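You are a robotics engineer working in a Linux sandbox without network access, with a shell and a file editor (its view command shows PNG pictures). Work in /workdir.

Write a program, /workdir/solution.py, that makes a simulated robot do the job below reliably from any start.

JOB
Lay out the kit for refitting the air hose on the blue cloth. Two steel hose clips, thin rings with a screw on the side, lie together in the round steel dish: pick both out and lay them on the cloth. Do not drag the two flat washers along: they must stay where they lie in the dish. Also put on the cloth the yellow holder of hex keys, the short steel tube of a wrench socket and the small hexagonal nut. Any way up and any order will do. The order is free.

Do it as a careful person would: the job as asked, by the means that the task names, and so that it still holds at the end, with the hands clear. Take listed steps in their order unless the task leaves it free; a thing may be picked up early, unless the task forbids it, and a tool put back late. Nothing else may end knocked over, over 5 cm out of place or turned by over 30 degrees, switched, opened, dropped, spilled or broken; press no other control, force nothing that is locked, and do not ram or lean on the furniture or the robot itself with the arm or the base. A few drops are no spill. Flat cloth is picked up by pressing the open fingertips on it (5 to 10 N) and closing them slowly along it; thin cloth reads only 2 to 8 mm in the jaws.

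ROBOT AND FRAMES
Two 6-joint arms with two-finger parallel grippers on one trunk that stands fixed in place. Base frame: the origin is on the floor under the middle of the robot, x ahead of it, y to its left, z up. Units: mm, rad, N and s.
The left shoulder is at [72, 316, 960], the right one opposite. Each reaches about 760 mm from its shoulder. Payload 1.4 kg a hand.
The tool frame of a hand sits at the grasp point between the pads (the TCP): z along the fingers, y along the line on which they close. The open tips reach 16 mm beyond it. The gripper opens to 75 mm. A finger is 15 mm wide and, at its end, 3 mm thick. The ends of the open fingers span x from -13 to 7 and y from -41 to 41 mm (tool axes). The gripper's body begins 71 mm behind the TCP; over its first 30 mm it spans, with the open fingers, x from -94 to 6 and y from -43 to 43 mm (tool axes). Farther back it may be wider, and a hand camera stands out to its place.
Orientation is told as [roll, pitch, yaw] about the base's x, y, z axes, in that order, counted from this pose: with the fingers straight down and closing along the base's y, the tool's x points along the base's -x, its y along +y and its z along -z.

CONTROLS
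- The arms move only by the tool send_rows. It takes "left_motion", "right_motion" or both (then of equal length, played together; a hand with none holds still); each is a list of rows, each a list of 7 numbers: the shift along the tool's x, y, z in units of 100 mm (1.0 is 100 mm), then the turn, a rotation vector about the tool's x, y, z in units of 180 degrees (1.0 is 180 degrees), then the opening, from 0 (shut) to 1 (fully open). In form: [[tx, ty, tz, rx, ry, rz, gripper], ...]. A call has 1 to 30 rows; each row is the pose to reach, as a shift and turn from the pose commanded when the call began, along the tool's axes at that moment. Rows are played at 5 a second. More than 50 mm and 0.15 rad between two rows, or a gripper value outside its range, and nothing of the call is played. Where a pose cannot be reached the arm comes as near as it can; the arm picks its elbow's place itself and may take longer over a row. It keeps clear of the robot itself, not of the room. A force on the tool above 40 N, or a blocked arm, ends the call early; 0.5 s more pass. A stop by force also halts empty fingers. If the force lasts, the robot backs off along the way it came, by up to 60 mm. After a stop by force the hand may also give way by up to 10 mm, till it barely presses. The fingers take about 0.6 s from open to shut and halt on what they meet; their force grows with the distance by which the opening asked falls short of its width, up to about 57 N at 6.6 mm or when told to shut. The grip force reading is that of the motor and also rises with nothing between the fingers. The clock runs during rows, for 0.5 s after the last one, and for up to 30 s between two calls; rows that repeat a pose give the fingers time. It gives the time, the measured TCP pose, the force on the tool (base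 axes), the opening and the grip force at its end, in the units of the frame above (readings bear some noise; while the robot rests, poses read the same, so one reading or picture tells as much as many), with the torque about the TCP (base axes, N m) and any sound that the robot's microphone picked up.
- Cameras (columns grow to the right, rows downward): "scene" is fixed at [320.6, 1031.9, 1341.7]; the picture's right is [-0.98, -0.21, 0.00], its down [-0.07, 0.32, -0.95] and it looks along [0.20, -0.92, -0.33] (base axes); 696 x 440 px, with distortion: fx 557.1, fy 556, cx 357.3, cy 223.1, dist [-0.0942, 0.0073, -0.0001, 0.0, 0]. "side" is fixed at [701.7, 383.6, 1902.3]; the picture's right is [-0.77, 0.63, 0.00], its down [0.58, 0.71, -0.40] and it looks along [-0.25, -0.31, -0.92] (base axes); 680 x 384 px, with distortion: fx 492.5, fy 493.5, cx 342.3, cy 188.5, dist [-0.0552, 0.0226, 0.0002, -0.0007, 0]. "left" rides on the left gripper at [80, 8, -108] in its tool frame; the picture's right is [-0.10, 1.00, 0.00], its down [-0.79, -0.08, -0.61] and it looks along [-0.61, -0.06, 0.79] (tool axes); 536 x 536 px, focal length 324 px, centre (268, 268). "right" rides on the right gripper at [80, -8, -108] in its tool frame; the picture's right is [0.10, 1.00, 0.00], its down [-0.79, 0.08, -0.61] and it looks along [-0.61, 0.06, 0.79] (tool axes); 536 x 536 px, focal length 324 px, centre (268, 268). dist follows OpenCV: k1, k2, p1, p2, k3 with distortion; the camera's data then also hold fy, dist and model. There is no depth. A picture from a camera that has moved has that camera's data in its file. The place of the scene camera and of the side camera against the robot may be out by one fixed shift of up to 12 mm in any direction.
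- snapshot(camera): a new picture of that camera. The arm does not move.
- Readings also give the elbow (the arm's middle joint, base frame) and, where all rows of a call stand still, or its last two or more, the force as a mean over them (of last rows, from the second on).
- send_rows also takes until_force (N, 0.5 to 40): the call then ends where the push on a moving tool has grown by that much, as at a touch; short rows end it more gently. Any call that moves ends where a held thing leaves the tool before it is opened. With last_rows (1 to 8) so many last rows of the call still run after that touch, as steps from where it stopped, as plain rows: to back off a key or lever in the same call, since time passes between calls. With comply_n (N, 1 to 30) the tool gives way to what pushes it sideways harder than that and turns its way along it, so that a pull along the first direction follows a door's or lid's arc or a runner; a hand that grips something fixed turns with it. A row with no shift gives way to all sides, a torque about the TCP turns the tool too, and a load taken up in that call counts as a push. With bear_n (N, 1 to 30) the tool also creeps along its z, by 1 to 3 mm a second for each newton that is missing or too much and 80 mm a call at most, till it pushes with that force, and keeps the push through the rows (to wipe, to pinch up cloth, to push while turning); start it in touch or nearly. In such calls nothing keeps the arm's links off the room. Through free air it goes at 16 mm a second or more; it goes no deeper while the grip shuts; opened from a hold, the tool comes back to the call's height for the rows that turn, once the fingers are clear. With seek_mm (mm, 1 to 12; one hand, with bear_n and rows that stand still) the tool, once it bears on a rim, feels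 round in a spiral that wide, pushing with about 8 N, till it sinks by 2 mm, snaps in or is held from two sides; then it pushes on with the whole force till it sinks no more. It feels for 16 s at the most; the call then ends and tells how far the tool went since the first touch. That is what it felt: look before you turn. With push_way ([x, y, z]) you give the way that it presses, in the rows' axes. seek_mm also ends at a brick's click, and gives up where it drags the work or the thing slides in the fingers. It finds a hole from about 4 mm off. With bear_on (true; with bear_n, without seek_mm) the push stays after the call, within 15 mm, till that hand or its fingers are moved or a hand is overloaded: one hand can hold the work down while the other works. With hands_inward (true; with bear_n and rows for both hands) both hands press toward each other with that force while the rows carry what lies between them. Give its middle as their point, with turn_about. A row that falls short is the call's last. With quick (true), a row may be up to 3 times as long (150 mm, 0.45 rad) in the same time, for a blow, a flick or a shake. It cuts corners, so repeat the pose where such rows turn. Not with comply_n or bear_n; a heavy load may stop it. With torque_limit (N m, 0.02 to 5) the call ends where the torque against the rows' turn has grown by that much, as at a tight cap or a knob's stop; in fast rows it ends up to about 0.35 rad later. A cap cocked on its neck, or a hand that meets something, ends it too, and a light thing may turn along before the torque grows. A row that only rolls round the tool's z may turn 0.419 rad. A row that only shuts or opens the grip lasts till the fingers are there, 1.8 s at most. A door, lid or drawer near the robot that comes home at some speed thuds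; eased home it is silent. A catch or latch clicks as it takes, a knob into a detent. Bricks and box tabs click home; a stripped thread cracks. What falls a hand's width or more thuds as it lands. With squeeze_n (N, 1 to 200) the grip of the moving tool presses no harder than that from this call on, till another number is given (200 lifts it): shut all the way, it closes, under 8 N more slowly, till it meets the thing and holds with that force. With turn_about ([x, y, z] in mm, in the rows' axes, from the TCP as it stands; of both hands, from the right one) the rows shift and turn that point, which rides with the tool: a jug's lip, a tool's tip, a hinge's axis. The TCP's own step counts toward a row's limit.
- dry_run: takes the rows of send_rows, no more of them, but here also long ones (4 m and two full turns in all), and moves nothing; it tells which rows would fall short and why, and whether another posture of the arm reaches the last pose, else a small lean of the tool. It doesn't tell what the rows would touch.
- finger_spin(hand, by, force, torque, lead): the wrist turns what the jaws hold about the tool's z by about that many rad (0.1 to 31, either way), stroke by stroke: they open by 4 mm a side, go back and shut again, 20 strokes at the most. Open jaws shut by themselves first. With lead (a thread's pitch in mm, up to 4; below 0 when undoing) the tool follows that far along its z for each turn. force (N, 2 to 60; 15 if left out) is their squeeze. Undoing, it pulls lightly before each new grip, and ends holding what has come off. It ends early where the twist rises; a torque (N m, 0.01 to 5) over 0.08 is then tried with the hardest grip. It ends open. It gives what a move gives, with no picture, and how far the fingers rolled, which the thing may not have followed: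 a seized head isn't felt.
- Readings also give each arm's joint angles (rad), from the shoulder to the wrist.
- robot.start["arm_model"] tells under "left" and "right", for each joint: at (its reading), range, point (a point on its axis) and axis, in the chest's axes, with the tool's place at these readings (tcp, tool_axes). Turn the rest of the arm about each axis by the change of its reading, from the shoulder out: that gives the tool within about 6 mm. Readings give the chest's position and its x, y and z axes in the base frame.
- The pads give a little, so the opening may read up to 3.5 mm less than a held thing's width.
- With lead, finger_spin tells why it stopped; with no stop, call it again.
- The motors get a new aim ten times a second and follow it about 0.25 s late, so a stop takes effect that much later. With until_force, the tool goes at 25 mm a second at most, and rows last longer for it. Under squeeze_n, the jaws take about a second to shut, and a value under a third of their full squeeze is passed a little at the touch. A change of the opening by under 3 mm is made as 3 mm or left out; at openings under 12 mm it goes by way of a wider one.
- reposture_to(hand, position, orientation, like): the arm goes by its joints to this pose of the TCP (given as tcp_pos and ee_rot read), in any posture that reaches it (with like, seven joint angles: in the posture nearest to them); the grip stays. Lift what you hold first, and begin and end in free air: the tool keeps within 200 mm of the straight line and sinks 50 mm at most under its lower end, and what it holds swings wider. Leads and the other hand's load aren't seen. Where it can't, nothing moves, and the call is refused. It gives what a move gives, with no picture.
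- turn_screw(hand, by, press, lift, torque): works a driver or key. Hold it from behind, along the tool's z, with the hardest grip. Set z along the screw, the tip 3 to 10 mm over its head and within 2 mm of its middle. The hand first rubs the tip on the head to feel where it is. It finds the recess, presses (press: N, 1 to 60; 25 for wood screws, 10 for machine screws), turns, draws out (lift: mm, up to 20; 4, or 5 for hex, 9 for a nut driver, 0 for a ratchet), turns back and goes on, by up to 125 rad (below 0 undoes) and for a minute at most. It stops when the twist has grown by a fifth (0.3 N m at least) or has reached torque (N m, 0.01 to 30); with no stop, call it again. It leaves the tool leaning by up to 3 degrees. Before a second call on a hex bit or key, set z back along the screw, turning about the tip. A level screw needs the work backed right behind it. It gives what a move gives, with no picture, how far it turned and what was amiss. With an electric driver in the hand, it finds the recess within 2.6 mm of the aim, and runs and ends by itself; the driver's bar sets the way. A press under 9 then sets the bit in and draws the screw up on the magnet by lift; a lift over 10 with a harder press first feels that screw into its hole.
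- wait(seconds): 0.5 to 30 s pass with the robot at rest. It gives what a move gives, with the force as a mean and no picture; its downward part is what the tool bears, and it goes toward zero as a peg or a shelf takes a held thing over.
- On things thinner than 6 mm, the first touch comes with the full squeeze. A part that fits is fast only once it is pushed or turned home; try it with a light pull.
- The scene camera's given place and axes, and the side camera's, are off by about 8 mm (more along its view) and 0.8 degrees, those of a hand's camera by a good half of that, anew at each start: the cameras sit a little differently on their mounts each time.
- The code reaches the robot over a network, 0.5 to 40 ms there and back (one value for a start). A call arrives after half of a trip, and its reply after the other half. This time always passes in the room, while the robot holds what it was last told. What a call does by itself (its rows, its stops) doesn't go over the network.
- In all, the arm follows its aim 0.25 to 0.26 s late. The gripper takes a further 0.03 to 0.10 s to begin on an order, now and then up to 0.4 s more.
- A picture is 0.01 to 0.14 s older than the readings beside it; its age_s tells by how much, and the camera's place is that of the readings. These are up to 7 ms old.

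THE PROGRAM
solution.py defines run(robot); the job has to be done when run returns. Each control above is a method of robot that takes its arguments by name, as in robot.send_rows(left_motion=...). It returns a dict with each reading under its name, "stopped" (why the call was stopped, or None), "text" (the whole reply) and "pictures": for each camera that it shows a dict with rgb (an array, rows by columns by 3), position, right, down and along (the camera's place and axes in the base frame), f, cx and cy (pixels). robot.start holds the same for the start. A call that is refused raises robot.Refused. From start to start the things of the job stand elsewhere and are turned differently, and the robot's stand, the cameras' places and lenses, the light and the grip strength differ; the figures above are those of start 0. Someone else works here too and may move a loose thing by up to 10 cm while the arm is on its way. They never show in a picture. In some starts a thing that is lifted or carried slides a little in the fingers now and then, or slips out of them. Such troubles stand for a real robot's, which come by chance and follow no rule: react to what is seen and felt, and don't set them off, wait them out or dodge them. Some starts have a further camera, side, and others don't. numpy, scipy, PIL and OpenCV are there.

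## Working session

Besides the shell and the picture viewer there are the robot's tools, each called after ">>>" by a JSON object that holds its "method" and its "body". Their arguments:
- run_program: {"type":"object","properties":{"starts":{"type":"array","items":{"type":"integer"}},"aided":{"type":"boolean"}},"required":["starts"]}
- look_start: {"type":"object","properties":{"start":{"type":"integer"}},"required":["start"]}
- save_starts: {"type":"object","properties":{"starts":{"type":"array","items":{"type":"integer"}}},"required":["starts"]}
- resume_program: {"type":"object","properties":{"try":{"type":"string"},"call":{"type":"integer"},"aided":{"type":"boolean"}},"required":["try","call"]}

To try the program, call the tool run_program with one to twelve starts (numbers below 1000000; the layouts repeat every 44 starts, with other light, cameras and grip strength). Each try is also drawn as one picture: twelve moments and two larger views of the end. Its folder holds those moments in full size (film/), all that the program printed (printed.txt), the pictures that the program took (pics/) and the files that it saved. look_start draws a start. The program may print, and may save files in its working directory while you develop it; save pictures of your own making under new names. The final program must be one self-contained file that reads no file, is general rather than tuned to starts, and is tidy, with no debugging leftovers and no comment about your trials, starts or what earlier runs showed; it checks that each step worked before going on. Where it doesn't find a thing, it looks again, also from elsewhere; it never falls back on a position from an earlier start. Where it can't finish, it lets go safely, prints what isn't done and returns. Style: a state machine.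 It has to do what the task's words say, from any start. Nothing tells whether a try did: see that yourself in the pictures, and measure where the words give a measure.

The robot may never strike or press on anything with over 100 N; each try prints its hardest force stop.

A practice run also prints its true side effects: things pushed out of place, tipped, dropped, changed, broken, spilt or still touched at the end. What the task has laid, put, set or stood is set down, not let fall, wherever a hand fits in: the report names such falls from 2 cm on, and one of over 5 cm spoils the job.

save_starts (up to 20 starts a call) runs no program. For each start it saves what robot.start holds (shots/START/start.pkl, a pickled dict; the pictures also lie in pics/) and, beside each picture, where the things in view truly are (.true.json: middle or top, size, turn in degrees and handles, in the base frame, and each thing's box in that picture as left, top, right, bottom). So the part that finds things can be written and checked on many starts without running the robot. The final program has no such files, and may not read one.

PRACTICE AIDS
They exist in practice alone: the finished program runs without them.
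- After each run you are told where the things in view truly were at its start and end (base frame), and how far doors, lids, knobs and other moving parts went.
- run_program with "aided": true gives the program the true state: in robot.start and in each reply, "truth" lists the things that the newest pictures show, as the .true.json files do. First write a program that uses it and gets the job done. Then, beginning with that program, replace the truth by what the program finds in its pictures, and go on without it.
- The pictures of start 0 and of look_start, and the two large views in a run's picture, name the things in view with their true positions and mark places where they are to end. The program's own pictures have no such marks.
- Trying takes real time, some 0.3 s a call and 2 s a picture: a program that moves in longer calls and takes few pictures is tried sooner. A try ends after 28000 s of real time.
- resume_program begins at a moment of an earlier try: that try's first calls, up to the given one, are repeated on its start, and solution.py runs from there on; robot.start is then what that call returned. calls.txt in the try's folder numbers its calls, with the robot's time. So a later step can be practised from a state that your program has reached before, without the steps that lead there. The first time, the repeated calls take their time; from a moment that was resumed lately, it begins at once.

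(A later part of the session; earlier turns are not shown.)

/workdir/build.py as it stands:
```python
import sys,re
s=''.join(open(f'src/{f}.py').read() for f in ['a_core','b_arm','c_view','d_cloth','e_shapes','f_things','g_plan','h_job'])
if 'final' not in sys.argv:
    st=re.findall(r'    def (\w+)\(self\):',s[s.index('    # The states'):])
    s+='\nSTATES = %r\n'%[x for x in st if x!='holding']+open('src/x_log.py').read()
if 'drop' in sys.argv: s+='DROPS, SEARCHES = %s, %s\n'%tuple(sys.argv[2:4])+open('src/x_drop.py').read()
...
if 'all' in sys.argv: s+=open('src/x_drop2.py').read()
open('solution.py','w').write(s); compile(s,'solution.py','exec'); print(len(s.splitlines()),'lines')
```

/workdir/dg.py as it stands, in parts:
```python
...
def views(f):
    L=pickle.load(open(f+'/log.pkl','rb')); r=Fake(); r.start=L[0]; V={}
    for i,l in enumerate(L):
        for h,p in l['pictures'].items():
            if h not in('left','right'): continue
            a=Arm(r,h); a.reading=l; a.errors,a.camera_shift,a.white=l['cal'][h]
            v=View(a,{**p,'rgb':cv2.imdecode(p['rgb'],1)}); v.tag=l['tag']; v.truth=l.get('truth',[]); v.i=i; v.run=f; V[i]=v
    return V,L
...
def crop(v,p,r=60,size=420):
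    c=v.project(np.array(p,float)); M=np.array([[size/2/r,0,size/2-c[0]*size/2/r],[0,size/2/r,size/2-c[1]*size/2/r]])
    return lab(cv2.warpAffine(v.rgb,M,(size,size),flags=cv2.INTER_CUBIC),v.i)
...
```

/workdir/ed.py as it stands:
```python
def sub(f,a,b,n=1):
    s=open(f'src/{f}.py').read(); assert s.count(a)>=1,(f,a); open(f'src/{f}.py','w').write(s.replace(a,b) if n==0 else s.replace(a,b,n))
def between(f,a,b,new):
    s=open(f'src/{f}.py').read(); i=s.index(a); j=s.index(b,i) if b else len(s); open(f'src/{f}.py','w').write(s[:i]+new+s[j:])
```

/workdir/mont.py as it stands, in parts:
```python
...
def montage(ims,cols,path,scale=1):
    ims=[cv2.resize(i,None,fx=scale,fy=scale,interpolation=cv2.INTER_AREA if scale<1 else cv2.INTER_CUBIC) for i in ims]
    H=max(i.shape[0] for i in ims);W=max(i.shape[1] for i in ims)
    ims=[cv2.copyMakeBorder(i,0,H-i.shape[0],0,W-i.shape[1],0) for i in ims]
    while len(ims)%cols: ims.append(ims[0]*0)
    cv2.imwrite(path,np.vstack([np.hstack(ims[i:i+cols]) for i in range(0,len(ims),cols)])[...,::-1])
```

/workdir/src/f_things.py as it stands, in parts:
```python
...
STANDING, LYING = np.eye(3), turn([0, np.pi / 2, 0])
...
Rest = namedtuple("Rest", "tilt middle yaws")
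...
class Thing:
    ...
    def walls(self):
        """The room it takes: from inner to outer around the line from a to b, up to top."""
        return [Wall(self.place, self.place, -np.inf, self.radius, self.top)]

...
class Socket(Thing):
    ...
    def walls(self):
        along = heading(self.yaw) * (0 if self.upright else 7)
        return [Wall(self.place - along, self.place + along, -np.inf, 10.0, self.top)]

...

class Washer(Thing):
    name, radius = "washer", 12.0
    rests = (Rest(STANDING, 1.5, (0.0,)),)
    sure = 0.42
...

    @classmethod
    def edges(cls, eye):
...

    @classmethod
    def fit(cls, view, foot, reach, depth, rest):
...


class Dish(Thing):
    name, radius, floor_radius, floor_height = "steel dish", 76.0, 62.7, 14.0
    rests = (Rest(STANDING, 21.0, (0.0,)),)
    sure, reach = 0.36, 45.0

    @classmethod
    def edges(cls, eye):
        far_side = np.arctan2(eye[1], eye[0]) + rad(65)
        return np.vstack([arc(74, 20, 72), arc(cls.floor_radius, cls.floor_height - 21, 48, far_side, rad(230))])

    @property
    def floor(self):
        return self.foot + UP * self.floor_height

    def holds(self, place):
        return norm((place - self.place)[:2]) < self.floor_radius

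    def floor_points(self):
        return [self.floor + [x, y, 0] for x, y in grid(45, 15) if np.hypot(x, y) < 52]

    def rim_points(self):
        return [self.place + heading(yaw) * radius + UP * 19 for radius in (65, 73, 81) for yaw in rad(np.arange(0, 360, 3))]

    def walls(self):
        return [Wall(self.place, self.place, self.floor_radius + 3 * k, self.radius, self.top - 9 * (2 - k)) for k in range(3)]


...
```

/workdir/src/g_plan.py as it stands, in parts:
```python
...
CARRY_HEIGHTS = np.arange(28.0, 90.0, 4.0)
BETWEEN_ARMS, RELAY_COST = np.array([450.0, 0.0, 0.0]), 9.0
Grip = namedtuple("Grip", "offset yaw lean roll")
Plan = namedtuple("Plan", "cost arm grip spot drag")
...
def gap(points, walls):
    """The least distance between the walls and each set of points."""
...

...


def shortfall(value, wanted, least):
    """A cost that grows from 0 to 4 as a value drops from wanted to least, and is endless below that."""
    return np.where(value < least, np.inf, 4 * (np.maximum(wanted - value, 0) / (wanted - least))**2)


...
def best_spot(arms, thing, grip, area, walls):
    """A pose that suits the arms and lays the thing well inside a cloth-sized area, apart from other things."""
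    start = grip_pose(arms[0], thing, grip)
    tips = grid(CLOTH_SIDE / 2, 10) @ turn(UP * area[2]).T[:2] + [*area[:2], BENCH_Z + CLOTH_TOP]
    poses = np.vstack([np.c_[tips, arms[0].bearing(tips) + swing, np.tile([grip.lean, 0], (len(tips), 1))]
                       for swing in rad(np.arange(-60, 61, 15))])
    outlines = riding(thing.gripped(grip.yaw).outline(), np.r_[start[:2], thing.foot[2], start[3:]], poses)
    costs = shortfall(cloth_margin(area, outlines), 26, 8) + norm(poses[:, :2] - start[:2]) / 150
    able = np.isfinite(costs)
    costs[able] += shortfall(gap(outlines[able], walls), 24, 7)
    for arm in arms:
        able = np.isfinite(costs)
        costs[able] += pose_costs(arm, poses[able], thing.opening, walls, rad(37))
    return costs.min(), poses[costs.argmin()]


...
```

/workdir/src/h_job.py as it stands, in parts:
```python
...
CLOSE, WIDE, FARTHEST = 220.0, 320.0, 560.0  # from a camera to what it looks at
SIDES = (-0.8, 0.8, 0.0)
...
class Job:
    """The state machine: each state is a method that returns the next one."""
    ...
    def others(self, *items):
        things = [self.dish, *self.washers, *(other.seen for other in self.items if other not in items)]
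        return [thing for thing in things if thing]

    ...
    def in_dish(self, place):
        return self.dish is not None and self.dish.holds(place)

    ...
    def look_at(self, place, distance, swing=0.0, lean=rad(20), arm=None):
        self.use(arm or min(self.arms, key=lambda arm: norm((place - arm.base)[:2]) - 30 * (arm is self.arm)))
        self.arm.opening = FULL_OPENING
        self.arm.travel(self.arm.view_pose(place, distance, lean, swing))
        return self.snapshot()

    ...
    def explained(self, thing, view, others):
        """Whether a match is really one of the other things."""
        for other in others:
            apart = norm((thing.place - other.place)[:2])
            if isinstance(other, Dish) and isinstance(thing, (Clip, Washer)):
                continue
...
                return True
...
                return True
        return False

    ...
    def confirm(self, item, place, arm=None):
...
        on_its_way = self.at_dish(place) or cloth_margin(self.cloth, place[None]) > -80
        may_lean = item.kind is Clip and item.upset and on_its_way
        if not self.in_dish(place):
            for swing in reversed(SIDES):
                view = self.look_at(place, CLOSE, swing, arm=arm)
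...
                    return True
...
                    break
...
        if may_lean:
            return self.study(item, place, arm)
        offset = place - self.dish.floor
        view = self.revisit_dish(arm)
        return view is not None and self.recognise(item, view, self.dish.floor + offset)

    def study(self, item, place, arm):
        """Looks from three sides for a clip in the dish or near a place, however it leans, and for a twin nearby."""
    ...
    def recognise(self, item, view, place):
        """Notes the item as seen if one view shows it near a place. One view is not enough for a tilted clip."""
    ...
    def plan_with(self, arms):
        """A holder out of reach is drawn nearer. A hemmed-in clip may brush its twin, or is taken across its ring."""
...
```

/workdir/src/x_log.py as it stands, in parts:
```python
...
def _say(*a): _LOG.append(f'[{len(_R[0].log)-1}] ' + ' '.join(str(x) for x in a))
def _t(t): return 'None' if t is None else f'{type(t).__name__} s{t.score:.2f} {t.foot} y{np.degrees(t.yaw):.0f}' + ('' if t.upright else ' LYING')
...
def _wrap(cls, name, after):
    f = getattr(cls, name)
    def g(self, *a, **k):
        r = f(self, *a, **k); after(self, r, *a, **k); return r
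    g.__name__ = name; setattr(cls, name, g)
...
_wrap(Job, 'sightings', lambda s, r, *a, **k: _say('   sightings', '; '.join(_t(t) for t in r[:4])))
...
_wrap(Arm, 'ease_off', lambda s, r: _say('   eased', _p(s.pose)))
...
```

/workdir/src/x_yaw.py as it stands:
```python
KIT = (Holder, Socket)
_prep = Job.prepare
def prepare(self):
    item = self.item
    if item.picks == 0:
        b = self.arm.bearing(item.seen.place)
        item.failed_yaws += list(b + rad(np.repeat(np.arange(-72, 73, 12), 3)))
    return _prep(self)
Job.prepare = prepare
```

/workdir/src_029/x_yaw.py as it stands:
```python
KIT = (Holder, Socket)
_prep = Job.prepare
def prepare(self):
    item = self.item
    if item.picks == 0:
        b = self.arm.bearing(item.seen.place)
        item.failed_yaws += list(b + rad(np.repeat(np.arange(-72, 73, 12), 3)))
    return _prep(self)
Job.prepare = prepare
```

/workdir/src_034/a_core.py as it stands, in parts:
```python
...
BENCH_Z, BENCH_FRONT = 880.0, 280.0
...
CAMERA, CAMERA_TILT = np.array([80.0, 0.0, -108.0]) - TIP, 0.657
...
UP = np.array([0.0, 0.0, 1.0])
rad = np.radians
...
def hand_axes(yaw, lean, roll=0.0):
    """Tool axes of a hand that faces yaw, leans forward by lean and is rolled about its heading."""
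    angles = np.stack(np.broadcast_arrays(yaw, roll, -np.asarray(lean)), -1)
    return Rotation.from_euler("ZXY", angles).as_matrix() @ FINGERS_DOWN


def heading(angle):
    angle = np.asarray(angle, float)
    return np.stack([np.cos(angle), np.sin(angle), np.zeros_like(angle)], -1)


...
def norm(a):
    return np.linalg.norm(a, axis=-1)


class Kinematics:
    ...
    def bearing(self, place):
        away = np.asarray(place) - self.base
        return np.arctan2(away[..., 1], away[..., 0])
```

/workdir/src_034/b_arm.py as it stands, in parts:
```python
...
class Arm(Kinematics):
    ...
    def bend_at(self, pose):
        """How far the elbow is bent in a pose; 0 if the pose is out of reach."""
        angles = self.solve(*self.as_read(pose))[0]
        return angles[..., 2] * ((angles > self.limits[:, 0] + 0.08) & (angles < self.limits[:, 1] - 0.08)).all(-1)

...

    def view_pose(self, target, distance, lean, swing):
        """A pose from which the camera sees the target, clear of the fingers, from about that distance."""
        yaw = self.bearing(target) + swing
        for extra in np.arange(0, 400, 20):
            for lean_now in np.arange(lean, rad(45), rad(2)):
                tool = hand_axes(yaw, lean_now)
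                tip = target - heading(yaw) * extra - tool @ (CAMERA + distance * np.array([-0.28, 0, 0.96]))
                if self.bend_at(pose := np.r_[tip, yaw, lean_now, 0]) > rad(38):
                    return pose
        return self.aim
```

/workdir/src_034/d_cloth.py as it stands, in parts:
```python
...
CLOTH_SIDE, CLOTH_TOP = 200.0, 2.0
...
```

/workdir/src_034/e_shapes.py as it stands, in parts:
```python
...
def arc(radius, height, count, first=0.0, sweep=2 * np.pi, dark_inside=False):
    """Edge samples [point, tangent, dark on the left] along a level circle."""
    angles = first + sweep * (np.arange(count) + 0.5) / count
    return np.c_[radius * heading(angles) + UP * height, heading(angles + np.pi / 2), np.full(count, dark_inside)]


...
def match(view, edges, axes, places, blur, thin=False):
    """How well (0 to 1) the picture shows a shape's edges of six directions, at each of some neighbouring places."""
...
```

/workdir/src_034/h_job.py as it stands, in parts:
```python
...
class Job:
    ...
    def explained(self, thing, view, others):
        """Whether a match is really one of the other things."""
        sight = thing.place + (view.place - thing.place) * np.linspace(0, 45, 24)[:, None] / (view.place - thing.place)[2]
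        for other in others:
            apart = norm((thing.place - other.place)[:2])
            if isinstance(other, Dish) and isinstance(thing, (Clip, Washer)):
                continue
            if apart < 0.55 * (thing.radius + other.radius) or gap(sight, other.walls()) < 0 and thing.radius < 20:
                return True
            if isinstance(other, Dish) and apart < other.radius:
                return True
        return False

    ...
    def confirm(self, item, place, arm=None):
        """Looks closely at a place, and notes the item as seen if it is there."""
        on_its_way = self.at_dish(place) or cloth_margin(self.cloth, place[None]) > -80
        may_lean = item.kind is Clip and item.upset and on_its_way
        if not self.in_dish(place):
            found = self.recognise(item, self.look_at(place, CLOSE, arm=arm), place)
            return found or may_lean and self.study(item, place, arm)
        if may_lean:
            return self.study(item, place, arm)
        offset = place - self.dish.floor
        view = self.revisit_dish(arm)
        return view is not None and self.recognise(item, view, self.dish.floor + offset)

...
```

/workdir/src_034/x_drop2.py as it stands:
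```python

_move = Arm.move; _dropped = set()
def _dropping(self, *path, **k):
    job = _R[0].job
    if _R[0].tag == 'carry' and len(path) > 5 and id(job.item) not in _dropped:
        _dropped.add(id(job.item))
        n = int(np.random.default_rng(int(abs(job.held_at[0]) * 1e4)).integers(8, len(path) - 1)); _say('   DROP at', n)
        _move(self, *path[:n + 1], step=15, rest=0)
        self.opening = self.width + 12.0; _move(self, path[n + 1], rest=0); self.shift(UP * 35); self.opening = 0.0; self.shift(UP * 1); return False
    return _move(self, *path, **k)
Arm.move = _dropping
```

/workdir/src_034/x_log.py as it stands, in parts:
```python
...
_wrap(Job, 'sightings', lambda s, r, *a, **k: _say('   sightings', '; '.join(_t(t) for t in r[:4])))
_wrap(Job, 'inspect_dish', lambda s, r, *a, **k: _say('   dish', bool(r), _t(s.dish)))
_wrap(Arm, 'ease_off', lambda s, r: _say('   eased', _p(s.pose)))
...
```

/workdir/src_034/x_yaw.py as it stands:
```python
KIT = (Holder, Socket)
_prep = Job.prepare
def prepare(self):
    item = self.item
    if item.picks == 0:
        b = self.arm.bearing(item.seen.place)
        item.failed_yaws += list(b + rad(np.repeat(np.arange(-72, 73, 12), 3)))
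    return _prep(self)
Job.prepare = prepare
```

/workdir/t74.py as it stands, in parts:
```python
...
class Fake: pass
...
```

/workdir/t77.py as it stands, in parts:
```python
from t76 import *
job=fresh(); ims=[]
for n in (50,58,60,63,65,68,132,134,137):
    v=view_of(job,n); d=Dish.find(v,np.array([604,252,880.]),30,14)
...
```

```bash
cd /workdir && cp -r src src_034 && grep -n "rec\|Nut" runs/034_start113691/trace.txt | grep -E "\[(341|349|353)\] +recog" | cut -c1-120; cat > e5.py <<'E'
from ed import *
between('f_things','class Washer(Thing):','class Dish(Thing):','''class Washer(Thing):
    name, radius = "washer", 12.0
    rests = (Rest(STANDING, 1.5, (0.0,)),)
    sure = 0.42
    circles = (arc(11.8, 1.3, 24), arc(6.2, 1.3, 14))

    @classmethod
    def edges(cls, eye):
        return np.vstack(cls.circles)

    @classmethod
    def fit(cls, view, foot, reach, depth, rest):
        """Rim and hole count alike, and only as sharp edges, so that shading inside a clip is not taken for a washer."""
        washer = super().fit(view, foot, reach, depth, rest)
        washer.score = np.mean([match(view, lambda eye: circle, rest.tilt, washer.place[None], 1.3, thin=True)
                                for circle in cls.circles])
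        return washer


''')
sub('g_plan','''def shortfall(''','''def sight_gap(place, view, walls):
    """How near the walls come to the view's line of sight to a place."""
    way = view.place - place
    return gap(place + way / way[2] * np.linspace(0, 45, 24)[:, None], walls)


def shortfall(''')
sub('h_job','''        sight = thing.place + (view.place - thing.place) * np.linspace(0, 45, 24)[:, None] / (view.place - thing.place)[2]
''','')
sub('h_job','''            if apart < 0.55 * (thing.radius + other.radius) or gap(sight, other.walls()) < 0 and thing.radius < 20:
                return True
            if isinstance(other, Dish) and apart < other.radius:
                return True
''','''            if apart < 0.55 * (thing.radius + other.radius) or isinstance(other, Dish) and apart < other.radius:
                return True
            if thing.radius < 20 and sight_gap(thing.place, view, other.walls()) < 0:
                return True
''')
sub('h_job','''        if not self.in_dish(place):
            found = self.recognise(item, self.look_at(place, CLOSE, arm=arm), place)
            return found or may_lean and self.study(item, place, arm)
''','''        if not self.in_dish(place):
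            for swing in reversed(SIDES):
                view = self.look_at(place, CLOSE, swing, arm=arm)
                if self.recognise(item, view, place):
                    return True
                if sight_gap(place, view, self.walls(item)) > 10:
                    break
            return may_lean and self.study(item, place, arm)
''')
sub('h_job','"""Looks closely at a place, and notes the item as seen if it is there."""','"""Looks closely at a place, from other sides if the sight is blocked, and notes the item if it is there."""')
sub('x_log',"_wrap(Job, 'inspect_dish', lambda s, r, *a, **k: _say('   dish', bool(r), _t(s.dish)))","_wrap(Job, 'inspect_dish', lambda s, r, *a, **k: _say('   dish', bool(r), _t(s.dish), 'washers', [(w.place - s.dish.place)[:2].round() for w in s.washers]))")
E
python3 e5.py && python3 build.py && python3 t77.py && python3 t76.py
```

```text
213:[341]    recognise False Nut s0.37 [679.5  88.8 882. ] y35
220:[349]    recognise False Nut s0.24 [389.6  94.9 880. ] y22
226:[353]    recognise False Nut s0.44 [681.2  89.2 882. ] y35
1679 lines
50 W 0.70(-41,-9) 0.61(36,0) 0.37(-20,-20) 0.34(4,15) | C 0.50(1,-19) 0.47(1,22) 0.29(-46,-16)
58 W 0.69(-42,-9) 0.54(36,0) 0.32(-21,22) 0.27(1,-25) | C 0.53(2,22) 0.49(2,-19) 0.29(-42,-19)
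60 W 0.69(-41,-9) 0.58(37,0) 0.35(-20,-21) 0.29(-21,22) | C 0.50(2,-19) 0.49(2,22) 0.26(-42,-19)
63 W 0.80(-39,-9) 0.52(38,0) 0.32(-6,-43) 0.30(10,-14) | C 0.52(3,-18) 0.40(4,22) 0.21(-45,-14)
65 W 0.61(37,-1) 0.45(-41,-11) 0.28(19,32) | C 0.48(1,-21) 0.39(1,19)
68 W 0.66(-42,-9) 0.59(36,0) 0.34(-20,-20) 0.28(41,-22) | C 0.52(1,22) 0.48(1,-19) 0.25(-40,-19)
132 W 0.81(-39,-9) 0.50(38,0) 0.30(-4,35) 0.30(2,17) | C 0.49(3,-18) 0.42(3,22) 0.20(-46,-14)
134 W 0.57(38,0) 0.46(-39,-9) 0.29(0,30) 0.28(18,-8) | C 0.43(2,-20) 0.36(2,20)
137 W 0.70(-42,-9) 0.53(36,0) 0.35(-22,21) 0.26(43,21) | C 0.48(1,22) 0.46(1,-19) 0.22(-41,-19)
[603.  253.5 881.2] [array([560.8, 243.6, 895.2]), array([639.8, 253.5, 895.2])]
True Clip s0.46 [604.8 234.5 901.2] yaw180 tilt0 mid6.0
True Clip s0.48 [604.9 275.5 901.2] yaw180 tilt0 mid6.0
True
Clip s0.58 [607.2 233.8 899.9] yaw180 tilt0 mid6.0
Clip s0.57 [607.5 275.3 899.9] yaw180 tilt0 mid6.0
Clip (np.float64(7.239936469056859), Grip(offset=array([ -3.3, -21.3,   0. ]), yaw=np.float64(6.1086523819801535), lean=np.float64(0.6108652381980153), roll=0.0), array([589.3,  82.8, 882. ,  -0.4,   0.6,   0. ]))
Clip (np.float64(8.267069233031009), Grip(offset=array([-6.5, 20.4,  0. ]), yaw=np.float64(0.3490658503988659), lean=np.float64(0.6632251157578453), roll=0.0), array([606.2, 114.7, 882. ,  -0.1,   0.7,   0. ]))
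```

>>> {"method": "run_program", "body": {"starts": [113691,127,171,92], "aided": true}}

```text
start 113691: the program ran to its end; ended at 407 s after 351 calls; force stops 0; side effects: none; picture: runs/035_start113691/film.png
truly, at the start (base frame, mm): hose clip middle [600.0, 230.0, 900.0], turned -90.0 degrees; shop cloth middle [650.0, 50.0, 881.0], its own corners [[541.0, 138.0, 881.0], [563.0, -59.0, 881.0], [760.0, -39.0, 883.0], [739.0, 160.0, 881.0]], 100% lying open; hose clip middle [600.0, 272.0, 900.0], turned -90.0 degrees; nut middle [416.0, 217.0, 884.0], turned 98.0 degrees; socket middle [465.0, 160.0, 894.0], turned 147.0 degrees; hex key set middle [702.0, -183.0, 894.0], turned 4.0 degrees; washer middle [640.0, 250.0, 895.0], turned -90.0 degrees; washer middle [560.0, 240.0, 895.0], turned -90.0 degrees; steel parts dish middle [600.0, 250.0, 901.0], turned -90.0 degrees; cross-head screwdriver middle [692.0, -318.0, 893.0], turned -82.0 degrees; lid middle [580.0, -270.0, 537.0], turned -80.0 degrees
truly, at the end (base frame, mm): hose clip middle [600.0, 98.0, 887.0], turned -103.0 degrees; shop cloth middle [653.0, 50.0, 881.0], its own corners [[544.0, 135.0, 881.0], [566.0, -58.0, 881.0], [763.0, -37.0, 883.0], [741.0, 161.0, 881.0]], 100% lying open; hose clip middle [604.0, 54.0, 887.0], turned -116.0 degrees; nut middle [659.0, 101.0, 885.0], turned 162.0 degrees; socket middle [569.0, 119.0, 895.0], turned 152.0 degrees; hex key set middle [629.0, -1.0, 895.0], turned 27.0 degrees; washer middle [640.0, 250.0, 895.0], turned -90.0 degrees; washer middle [560.0, 240.0, 895.0], turned -90.0 degrees; steel parts dish middle [600.0, 250.0, 901.0], turned -90.0 degrees
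truly, parts that move: data key slides from 0 (shut) to 2 (open) mm: -0 at the start, -0 to -0 on the way, -0 at the end; erase key slides from 0 (shut) to 2 (open) mm: -0 at the start, -0 to -0 on the way, -0 at the end; read key slides from 0 (shut) to 2 (open) mm: -0 at the start, -0 to -0 on the way, -0 at the end

start 127: the program ran to its end; ended at 433 s after 370 calls; force stops 0; side effects: none; picture: runs/035_start127/film.png
truly, at the start (base frame, mm): hose clip middle [600.0, 230.0, 900.0], turned -90.0 degrees; shop cloth middle [650.0, 50.0, 881.0], its own corners [[541.0, 138.0, 881.0], [563.0, -59.0, 881.0], [760.0, -39.0, 883.0], [739.0, 160.0, 881.0]], 100% lying open; hose clip middle [600.0, 272.0, 900.0], turned -90.0 degrees; nut middle [416.0, 217.0, 884.0], turned 98.0 degrees; socket middle [465.0, 160.0, 894.0], turned 147.0 degrees; hex key set middle [702.0, -183.0, 894.0], turned 4.0 degrees; washer middle [640.0, 250.0, 895.0], turned -90.0 degrees; washer middle [560.0, 240.0, 895.0], turned -90.0 degrees; steel parts dish middle [600.0, 250.0, 901.0], turned -90.0 degrees; cross-head screwdriver middle [692.0, -318.0, 893.0], turned -82.0 degrees; lid middle [580.0, -270.0, 537.0], turned -80.0 degrees
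truly, at the end (base frame, mm): hose clip middle [598.0, 101.0, 887.0], turned -108.0 degrees; shop cloth middle [652.0, 50.0, 881.0], its own corners [[546.0, 139.0, 881.0], [563.0, -58.0, 881.0], [761.0, -38.0, 883.0], [743.0, 158.0, 881.0]], 100% lying open; hose clip middle [601.0, 54.0, 887.0], turned -121.0 degrees; nut middle [653.0, 68.0, 885.0], turned 174.0 degrees; socket middle [657.0, 110.0, 895.0], turned 155.0 degrees; hex key set middle [629.0, 3.0, 895.0], turned 26.0 degrees; washer middle [640.0, 250.0, 895.0], turned -90.0 degrees; washer middle [560.0, 240.0, 895.0], turned -90.0 degrees; steel parts dish middle [600.0, 250.0, 901.0], turned -90.0 degrees
truly, parts that move: data key slides from 0 (shut) to 2 (open) mm: -0 at the start, -0 to -0 on the way, -0 at the end; erase key slides from 0 (shut) to 2 (open) mm: -0 at the start, -0 to -0 on the way, -0 at the end; read key slides from 0 (shut) to 2 (open) mm: -0 at the start, -0 to -0 on the way, -0 at the end

start 171: the program ran to its end; ended at 703 s after 515 calls; force stops 0; side effects: none; picture: runs/035_start171/film.png
truly, at the start (base frame, mm): hose clip middle [600.0, 230.0, 900.0], turned -90.0 degrees; shop cloth middle [650.0, 50.0, 881.0], its own corners [[541.0, 138.0, 881.0], [563.0, -59.0, 881.0], [760.0, -39.0, 883.0], [739.0, 160.0, 881.0]], 100% lying open; hose clip middle [600.0, 272.0, 900.0], turned -90.0 degrees; nut middle [416.0, 217.0, 884.0], turned 98.0 degrees; socket middle [465.0, 160.0, 894.0], turned 147.0 degrees; hex key set middle [702.0, -183.0, 894.0], turned 4.0 degrees; washer middle [640.0, 250.0, 895.0], turned -90.0 degrees; washer middle [560.0, 240.0, 895.0], turned -90.0 degrees; steel parts dish middle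 [600.0, 250.0, 901.0], turned -90.0 degrees; cross-head screwdriver middle [692.0, -318.0, 893.0], turned -82.0 degrees; lid middle [580.0, -270.0, 537.0], turned -80.0 degrees
truly, at the end (base frame, mm): hose clip middle [596.0, 100.0, 887.0], turned -91.0 degrees; shop cloth middle [654.0, 51.0, 881.0], its own corners [[546.0, 139.0, 881.0], [566.0, -58.0, 881.0], [764.0, -36.0, 883.0], [744.0, 160.0, 881.0]], 100% lying open; hose clip middle [601.0, 53.0, 887.0], turned -113.0 degrees; nut middle [679.0, 93.0, 885.0], turned 101.0 degrees; socket middle [650.0, 102.0, 895.0], turned 147.0 degrees; hex key set middle [634.0, 3.0, 895.0], turned 27.0 degrees; washer middle [640.0, 250.0, 895.0], turned -90.0 degrees; washer middle [560.0, 240.0, 895.0], turned -90.0 degrees; steel parts dish middle [600.0, 250.0, 901.0], turned -90.0 degrees
truly, parts that move: data key slides from 0 (shut) to 2 (open) mm: -0 at the start, -0 to -0 on the way, -0 at the end; erase key slides from 0 (shut) to 2 (open) mm: -0 at the start, -0 to -0 on the way, -0 at the end; read key slides from 0 (shut) to 2 (open) mm: -0 at the start, -0 to -0 on the way, -0 at the end
Not done: a hexagonal nut was not found.

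start 92: the program ran to its end; ended at 382 s after 324 calls; force stops 0; side effects: none; picture: runs/035_start92/film.png
truly, at the start (base frame, mm): hose clip middle [550.0, 30.0, 900.0], turned -90.0 degrees; shop cloth middle [600.0, -150.0, 881.0], its own corners [[491.0, -62.0, 881.0], [513.0, -259.0, 881.0], [710.0, -239.0, 883.0], [689.0, -40.0, 881.0]], 100% lying open; hose clip middle [550.0, 72.0, 900.0], turned -90.0 degrees; nut middle [394.0, -49.0, 884.0], turned 167.0 degrees; socket middle [403.0, -128.0, 894.0], turned -91.0 degrees; hex key set middle [452.0, -438.0, 894.0], turned -36.0 degrees; washer middle [590.0, 50.0, 895.0], turned -90.0 degrees; washer middle [510.0, 40.0, 895.0], turned -90.0 degrees; steel parts dish middle [550.0, 50.0, 901.0], turned -90.0 degrees; data key middle [681.0, 350.0, 907.0], slid to -0.0 (shut 0.0, open 2.0); erase key middle [711.0, 333.0, 907.0], slid to -0.0 (shut 0.0, open 2.0); read key middle [711.0, 367.0, 907.0], slid to -0.0 (shut 0.0, open 2.0); fault code reader middle [723.0, 350.0, 891.0], turned -90.0 degrees
truly, at the end (base frame, mm): hose clip middle [560.0, -108.0, 887.0], turned -55.0 degrees; shop cloth middle [603.0, -150.0, 881.0], its own corners [[493.0, -62.0, 881.0], [516.0, -260.0, 881.0], [713.0, -237.0, 883.0], [690.0, -39.0, 881.0]], 100% lying open; hose clip middle [628.0, -116.0, 887.0], turned -108.0 degrees; nut middle [522.0, -80.0, 885.0], turned 160.0 degrees; socket middle [530.0, -147.0, 895.0], turned -88.0 degrees; hex key set middle [585.0, -201.0, 895.0], turned 8.0 degrees; washer middle [590.0, 50.0, 895.0], turned -90.0 degrees; washer middle [510.0, 40.0, 895.0], turned -90.0 degrees; cross-head screwdriver middle [642.0, -518.0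, 893.0], turned -82.0 degrees
truly, parts that move: data key slides from 0 (shut) to 2 (open) mm: -0 at the start, -0 to -0 on the way, -0 at the end; erase key slides from 0 (shut) to 2 (open) mm: -0 at the start, -0 to -0 on the way, -0 at the end; read key slides from 0 (shut) to 2 (open) mm: -0 at the start, -0 to -0 on the way, -0 at the end
```

```bash
cd /workdir && python3 build.py final && cp solution.py final_c.py; python3 tr.py '035_*'; for d in runs/035_*; do echo "$d printed=[$(cat $d/printed.txt)]" $(grep -o "washers .*" $d/trace.txt | sed 's/array//g; s/[][(),.]//g; s/washers//' | awk '{for(i=1;i<NF;i+=2){a=($i-40)^2+$(i+1)^2; b=($i+40)^2+($(i+1)+10)^2; n++; if(a>49&&b>49)bad++} if(NF<4)few++} END{print n" washer fixes, "bad+0" wrong, "few+0" views short"}'); done
```

```text
1604 lines
035_start113691 FIND_CLOTH[4] c(653,49) FIND_DISH[38] 
  Holder/r[53] p11.8 d f1 w35.6 f-0 c(656,49) 
  Clip/l[100] p7.3 d f-1 w3.1 f-2 c(657,49) 
  Clip/l[148] p12.3 d f-2 w3.2 f-0 c(659,51) 
  Socket/l[199] p8.8 d f0 w17.5 f-1 c(658,49) 
  Nut/l[248] p10.7RELAY d f-1 w15.1 f-2 c(658,51) 
  Nut/l[298] p11.4 d f-0 w15.1 f-1 c(659,49) 
  fin[348] t=401.2
035_start127 FIND_CLOTH[4] c(654,47) FIND_DISH[38] 
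  Holder/r[53] p11.6 d f1 w35.5 f1 c(654,48) 
  Clip/l[97] p7.8 d f-1 w3.3 f-2 c(654,49) 
  Clip/l[146] p12.2 d f-1 w3.3 f4 c(655,51) 
  Socket/l[195] p10.3 d f-0 w17.4 f-1 c(656,48) 
  Nut/l[245] p10.7RELAY d f-2 w15.2 f-3 c(656,50) 
  Nut/l[296] p17.3 d f-3 d f-0 w15.2 f-1 c(657,50) 
  fin[367] t=427.5
035_start171 FIND_CLOTH[4] c(654,50) FIND_DISH[38] 
  Holder/r[53] p11.8 d f-0 w35.6 f4 c(658,51) 
  Clip/l[100] p7.7 d f-1 w3.3 STOP: the held thing left the too[126] PUT_BACK[126] c(657,52) LEAN.61t0[137] LEAN.59t0[137] 
  Clip/l[137] LEAN.58t0[143] LEAN.57t0[143] p10.8 d f-0 w2.6 f-1 c(657,51) 
  Clip/l[188] LEAN.55t0[194] p12.4 d f-0 w3.6 f2 c(658,53) 
  Socket/l[241] p9.6 d f-1 w17.5 f5 c(658,52) 
  Nut/l[282] p10.7RELAY d f1 w15.2 f-1 c(658,53) 
  Nut/l[327] p18.6 tra-Nu.20[333] RETREAT[333] rec-Nu.00[337] 
  Nut/l[341] p18.6 d f-1 w15.2 f0 c(659,50) rec-Nu.38[394] rec-Nu.37[396] rec-Nu.39[398] rec-Nu.05[406] rec-Nu.36[408] rec-Nu.27[410] rec-Nu.15[412] rec-Nu.05[439] rec-Nu.17[441] rec-Nu.45[444] rec-Nu.45[446] rec-Nu.46[448] rec-Nu.06[476] rec-Nu.07[478] rec-Nu0.02[480] rec-Nu.10[508] rec-Nu.06[510] rec-Nu.07[512] 
  fin[512] t=696.4
035_start92 FIND_CLOTH[4] c(610,-155) FIND_DISH[38] 
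  Holder/r[53] p2.9 d f1 w35.7 f1 c(612,-154) 
  Clip/r[98] p13.3 d f-1 w1.9 f2 c(613,-155) 
  Clip/r[144] p11.7 d f-1 w1.9 f1 rec-Ho.21[189] c(613,-156) 
  Socket/r[193] p4.7 d f-1 w16.0 f0 c(614,-156) 
  Nut/r[239] p4.8 d f-5 tra-Nu.04[265] RETREAT[265] rec-Nu.05[269] 
  Nut/r[273] p5.4 d f-1 w15.2 f-0 c(613,-154) 
  fin[320] t=368.9
runs/035_start113691 printed=[] 12 washer fixes, 0 wrong, 0 views short
runs/035_start127 printed=[] 12 washer fixes, 0 wrong, 0 views short
runs/035_start171 printed=[Not done: a hexagonal nut was not found.] 28 washer fixes, 0 wrong, 0 views short
runs/035_start92 printed=[] 12 washer fixes, 0 wrong, 0 views short
```

```bash
cd /workdir && grep -E "^\[(39[0-9]|40[0-9])\]" runs/035_start171/trace.txt | cut -c1-130 | head -24; cat > t80.py <<'E'
from dg import *
V,L=views('runs/035_start171'); p=np.array([683,91,886.])
for i in (394,396,398): v=V[i]; w=v.place-p; print(i,v.arm.side,v.place,'azimuth %d elevation %d'%(np.degrees(np.arctan2(w[1],w[0])),np.degrees(np.arcsin(w[2]/norm(w)))))
montage([crop(V[i],p,70,380) for i in (394,396,398)],3,'mine/m.png',1.0)
E
python3 t80.py
```

```text
[390] == check_cloth Nut left t=485.7
[392]    recognise True Holder s0.67 [641.1  -1.2 882. ] y26
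[392]    recognise True Clip s0.50 [604.1 100.2 882. ] y180
[392]    recognise True Clip s0.49 [608.5  50.9 882. ] y160
[392]    recognise True Socket s0.60 [655.1 100.9 882. ] y0
[392]    cloth [659.4  50.    0.1] [19, 20, 18, 39]
[392] == choose Nut left t=487.2
[392] == search Nut left t=487.2
[394]    recognise False Nut s0.38 [691.7  91.7 882. ] y32
[396]    recognise False Nut s0.37 [690.1  90.2 882. ] y30
[398]    recognise False Nut s0.39 [689.4  90.6 882. ] y30
[398] == choose Nut left t=491.1
[398] == search Nut left t=491.1
[400]    sightings 
[400] == search Nut left t=492.6
[404]    sightings Nut s0.23 [545.  172.2 880. ] y200 LYING; Nut s0.23 [647.9  81.4 882. ] y15
[404] == search Nut left t=500.4
[406]    recognise False Nut s0.05 [582.5 184.8 880. ] y2
[406] == choose Nut left t=505.1
[406] == search Nut left t=505.1
[408]    recognise False Nut s0.36 [693.   91.2 882. ] y30
394 left [486.3 167.2 999.5] azimuth 158 elevation 28
396 left [486.5 167.3 999.9] azimuth 158 elevation 28
398 left [486.3 167.3 999.7] azimuth 158 elevation 28
```

View /workdir/mine/m.png

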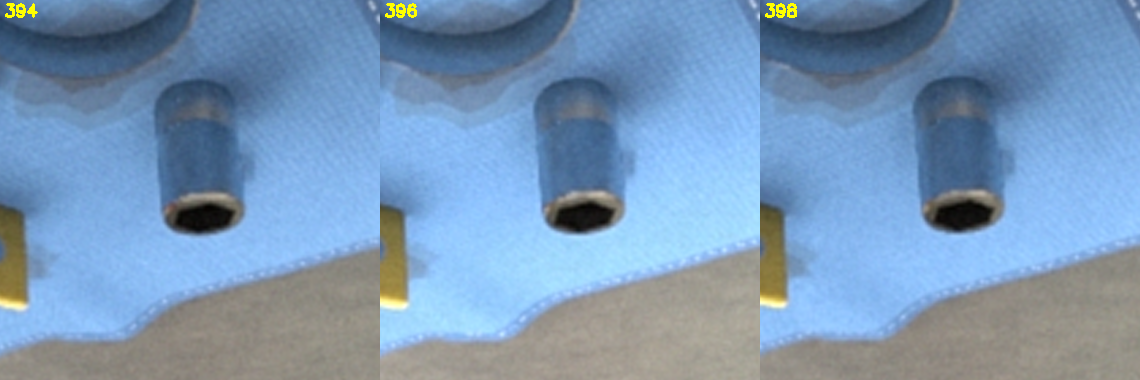

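```bash
cd /workdir && cat > e6.py <<'E'
from ed import *
between('b_arm','    def view_pose(',None,'''    def view_pose(self, target, distance, lean, swing):
        """A pose from which the camera sees the target, clear of the fingers, from about that distance and side."""
        for share, extra, lean_now in product((1, 0.8, 0.6, 0), range(0, 400, 20), np.arange(lean, rad(45), rad(2))):
            yaw = self.bearing(target) + share * swing
            sight = hand_axes(yaw, lean_now) @ (CAMERA + distance * np.array([-0.28, 0, 0.96]))
            if self.bend_at(pose := np.r_[target - heading(yaw) * extra - sight, yaw, lean_now, 0]) > rad(38):
                return pose
        return self.aim
''')
between('g_plan','def sight_gap(','def shortfall(','''def sight_gap(places, ways, walls):
    """How near the walls come to each line of sight that leads up from a place."""
    rising = (ways / ways[..., 2:])[..., None, :] * np.linspace(0, 45, 24)[:, None]
    return gap(places[..., None, :] + rising, walls)


''')
sub('h_job','sight_gap(thing.place, view, other.walls())','sight_gap(thing.place, view.place - thing.place, other.walls())')
sub('h_job','sight_gap(place, view, self.walls(item))','sight_gap(place, view.place - place, self.walls(item))')
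sub('g_plan','''    costs[able] += shortfall(gap(outlines[able], walls), 24, 7)
''','''    costs[able] += shortfall(gap(outlines[able], walls), 24, 7)
    middles = outlines[able].mean(1) + UP * (BENCH_Z + CLOTH_TOP + thing.rest.middle - outlines[able][:, 0, 2:])
    costs[able] += HIDDEN_COST * (sight_gap(middles, 0.5 * UP - heading(arms[0].bearing(middles)), walls) < 4)
''')
sub('g_plan','BETWEEN_ARMS, RELAY_COST = np.array([450.0, 0.0, 0.0]), 9.0\n','BETWEEN_ARMS = np.array([450.0, 0.0, 0.0])\nRELAY_COST, HIDDEN_COST = 9.0, 4.0\n')
sub('g_plan','lays the thing well inside a cloth-sized area, apart from other things."""','lays the thing well inside a cloth-sized area, in sight and apart from others."""')
# the outline rides at the height of the surface, so its mean plus the thing's half height is its middle
sub('g_plan',"outlines[able].mean(1) + UP * (BENCH_Z + CLOTH_TOP + thing.rest.middle - outlines[able][:, 0, 2:])","outlines[able].mean(1) + UP * thing.rest.middle")
E
python3 e6.py && python3 build.py && cat > t81.py <<'E'
from dg import *
import time
V,L=views('runs/035_start171'); r=Fake(); r.start=L[0]; job=Job(r)
for a in job.arms: a.errors,a.camera_shift,a.white=L[392]['cal'][a.side]
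a=job.arms[0]; p=np.array([683,91,882.])
job.cloth=np.array([658,52,0.11]); job.dish=Dish(1,[604,252,901],0,Dish.rests[0])
for it,(x,y,yaw) in zip(job.items,[(641,-1,26),(604,100,180),(608,51,160),(655,101,0),(385,60,10)]):
    it.seen=it.kind(1,[x,y,882+it.kind.rests[0].middle],rad(yaw),it.kind.rests[0])
job.item=job.items[4]
for sw in (0,0.8,-0.8):
    t=time.time(); q=a.view_pose(p,CLOSE,rad(20),sw); eye=q[:3]+hand_axes(*q[3:])@CAMERA; w=eye-p
    print(sw,'azimuth %d elevation %d distance %d'%(np.degrees(np.arctan2(w[1],w[0])),np.degrees(np.arcsin(w[2]/norm(w))),norm(w)),'gap',sight_gap(p+UP*4,w,job.walls(job.item)),round(time.time()-t,1))
for HIDDEN_COST in (0,4):
    t=time.time(); pl=job.plan_with(job.arms); print(HIDDEN_COST,pl.arm.side,round(pl.cost,1),pl.spot[:3],np.degrees(pl.spot[3:]),round(time.time()-t,1))
E
python3 t81.py
```

```text
1680 lines
0 azimuth 161 elevation 29 distance 237 gap -8.186956891721 0.0
0.8 azimuth -161 elevation 20 distance 310 gap 8.400489609624398 0.2
-0.8 azimuth 124 elevation 20 distance 310 gap 3.130434782608745 0.2
0 left 21.5 [647.   60.8 882. ] [-7.2 47.   0. ] 1.7
4 left 21.5 [647.   60.8 882. ] [-7.2 47.   0. ] 1.7
```

```bash
cd /workdir && ls && wc -l src/*.py solution.py && cat build.py
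```

```text
ana1.py
ana2.py
ana3.py
ana4.py
build.py
cyc.py
dg.py
ds.py
dz.py
e1.py
e2.py
e3.py
e4.py
e5.py
e6.py
ed.py
ends.py
exp1.py
exp2.py
exp3.py
exp4.py
exp5.py
exp6.py
exp_base.py
final_a.py
final_b.py
final_c.py
kin.py
lay.py
mine
mont.py
p1.py
p2.py
p3.py
p4.py
p5.py
p6.py
pics
pv.py
runs
seq.py
shots
solution.py
src
src_012
src_014
src_016
src_018
src_021
src_026
src_027
src_029
src_034
src_old
start0
t1.py
t10.py
t11.py
t12.py
t13.py
t14.py
t15.py
t16.py
t17.py
t18.py
t19.py
t2.py
t20.py
t21.py
t22.py
t23.py
t24.py
t25.py
t26.py
t27.py
t28.py
t29.py
t3.py
t30.py
t31.py
t32.py
t33.py
t34.py
t35.py
t36.py
t37.py
t38.py
t39.py
t4.py
t40.py
t41.py
t42.py
t43.py
t44.py
t45.py
t46.py
t47.py
t48.py
t49.py
t5.py
t50.py
t51.py
t52.py
t53.py
t54.py
t55.py
t56.py
t57.py
t58.py
t59.py
t6.py
t60.py
t61.py
t62.py
t63.py
t64.py
t65.py
t66.py
t67.py
t68.py
t69.py
t7.py
t70.py
t71.py
t72.py
t73.py
t74.py
t75.py
t76.py
t77.py
t78.py
t79.py
t8.py
t80.py
t81.py
t9.py
t_kin.py
tools_list.py
tools_list2.py
tr.py
   116 src/a_core.py
   180 src/b_arm.py
   147 src/c_view.py
    90 src/d_cloth.py
    96 src/e_shapes.py
   300 src/f_things.py
   174 src/g_plan.py
   502 src/h_job.py
    17 src/x_drop.py
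    11 src/x_drop2.py
    73 src/x_log.py
     9 src/x_yaw.py
  1680 solution.py
  3395 total
import sys,re
s=''.join(open(f'src/{f}.py').read() for f in ['a_core','b_arm','c_view','d_cloth','e_shapes','f_things','g_plan','h_job'])
if 'final' not in sys.argv:
    st=re.findall(r'    def (\w+)\(self\):',s[s.index('    # The states'):])
    s+='\nSTATES = %r\n'%[x for x in st if x!='holding']+open('src/x_log.py').read()
if 'drop' in sys.argv: s+='DROPS, SEARCHES = %s, %s\n'%tuple(sys.argv[2:4])+open('src/x_drop.py').read()
if 'yaw' in sys.argv: s+=open('src/x_yaw.py').read()
if 'all' in sys.argv: s+=open('src/x_drop2.py').read()
open('solution.py','w').write(s); compile(s,'solution.py','exec'); print(len(s.splitlines()),'lines')
```

>>> {"method": "run_program", "body": {"starts": [171,215], "aided": true}}

```text
start 171: the program ran to its end; ended at 428 s after 369 calls; force stops 0; side effects: none; picture: runs/036_start171/film.png
truly, at the start (base frame, mm): hose clip middle [600.0, 230.0, 900.0], turned -90.0 degrees; shop cloth middle [650.0, 50.0, 881.0], its own corners [[541.0, 138.0, 881.0], [563.0, -59.0, 881.0], [760.0, -39.0, 883.0], [739.0, 160.0, 881.0]], 100% lying open; hose clip middle [600.0, 272.0, 900.0], turned -90.0 degrees; nut middle [416.0, 217.0, 884.0], turned 98.0 degrees; socket middle [465.0, 160.0, 894.0], turned 147.0 degrees; hex key set middle [702.0, -183.0, 894.0], turned 4.0 degrees; washer middle [640.0, 250.0, 895.0], turned -90.0 degrees; washer middle [560.0, 240.0, 895.0], turned -90.0 degrees; steel parts dish middle [600.0, 250.0, 901.0], turned -90.0 degrees; cross-head screwdriver middle [692.0, -318.0, 893.0], turned -82.0 degrees; lid middle [580.0, -270.0, 537.0], turned -80.0 degrees
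truly, at the end (base frame, mm): hose clip middle [602.0, 96.0, 887.0], turned -102.0 degrees; shop cloth middle [652.0, 48.0, 882.0], its own corners [[547.0, 139.0, 881.0], [564.0, -58.0, 881.0], [761.0, -38.0, 883.0], [734.0, 156.0, 881.0]], 98% lying open; hose clip middle [600.0, 53.0, 887.0], turned -119.0 degrees; nut middle [653.0, 91.0, 885.0], turned 163.0 degrees; socket middle [570.0, 120.0, 895.0], turned 148.0 degrees; hex key set middle [625.0, 0.0, 895.0], turned 27.0 degrees; washer middle [640.0, 250.0, 895.0], turned -90.0 degrees; washer middle [560.0, 240.0, 895.0], turned -90.0 degrees; steel parts dish middle [600.0, 250.0, 901.0], turned -90.0 degrees
truly, parts that move: data key slides from 0 (shut) to 2 (open) mm: -0 at the start, -0 to -0 on the way, -0 at the end; erase key slides from 0 (shut) to 2 (open) mm: -0 at the start, -0 to -0 on the way, -0 at the end; read key slides from 0 (shut) to 2 (open) mm: -0 at the start, -0 to -0 on the way, -0 at the end

start 215: the program ran to its end; ended at 453 s after 396 calls; force stops 0; side effects: none; picture: runs/036_start215/film.png
truly, at the start (base frame, mm): hose clip middle [600.0, 230.0, 900.0], turned -90.0 degrees; shop cloth middle [650.0, 50.0, 881.0], its own corners [[541.0, 138.0, 881.0], [563.0, -59.0, 881.0], [760.0, -39.0, 883.0], [739.0, 160.0, 881.0]], 100% lying open; hose clip middle [600.0, 272.0, 900.0], turned -90.0 degrees; nut middle [416.0, 217.0, 884.0], turned 98.0 degrees; socket middle [465.0, 160.0, 894.0], turned 147.0 degrees; hex key set middle [702.0, -183.0, 894.0], turned 4.0 degrees; washer middle [640.0, 250.0, 895.0], turned -90.0 degrees; washer middle [560.0, 240.0, 895.0], turned -90.0 degrees; steel parts dish middle [600.0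, 250.0, 901.0], turned -90.0 degrees; cross-head screwdriver middle [692.0, -318.0, 893.0], turned -82.0 degrees; lid middle [580.0, -270.0, 537.0], turned -80.0 degrees
truly, at the end (base frame, mm): hose clip middle [599.0, 102.0, 887.0], turned -115.0 degrees; shop cloth middle [654.0, 51.0, 881.0], its own corners [[547.0, 139.0, 881.0], [566.0, -58.0, 881.0], [763.0, -36.0, 883.0], [744.0, 159.0, 881.0]], 100% lying open; hose clip middle [603.0, 54.0, 887.0], turned -119.0 degrees; nut middle [642.0, 70.0, 885.0], turned 174.0 degrees; socket middle [648.0, 109.0, 895.0], turned 164.0 degrees; hex key set middle [628.0, 2.0, 895.0], turned 27.0 degrees; washer middle [640.0, 250.0, 895.0], turned -90.0 degrees; washer middle [560.0, 240.0, 895.0], turned -90.0 degrees; steel parts dish middle [600.0, 250.0, 901.0], turned -90.0 degrees
truly, parts that move: data key slides from 0 (shut) to 2 (open) mm: -0 at the start, -0 to -0 on the way, -0 at the end; erase key slides from 0 (shut) to 2 (open) mm: -0 at the start, -0 to -0 on the way, -0 at the end; read key slides from 0 (shut) to 2 (open) mm: -0 at the start, -0 to -0 on the way, -0 at the end
```

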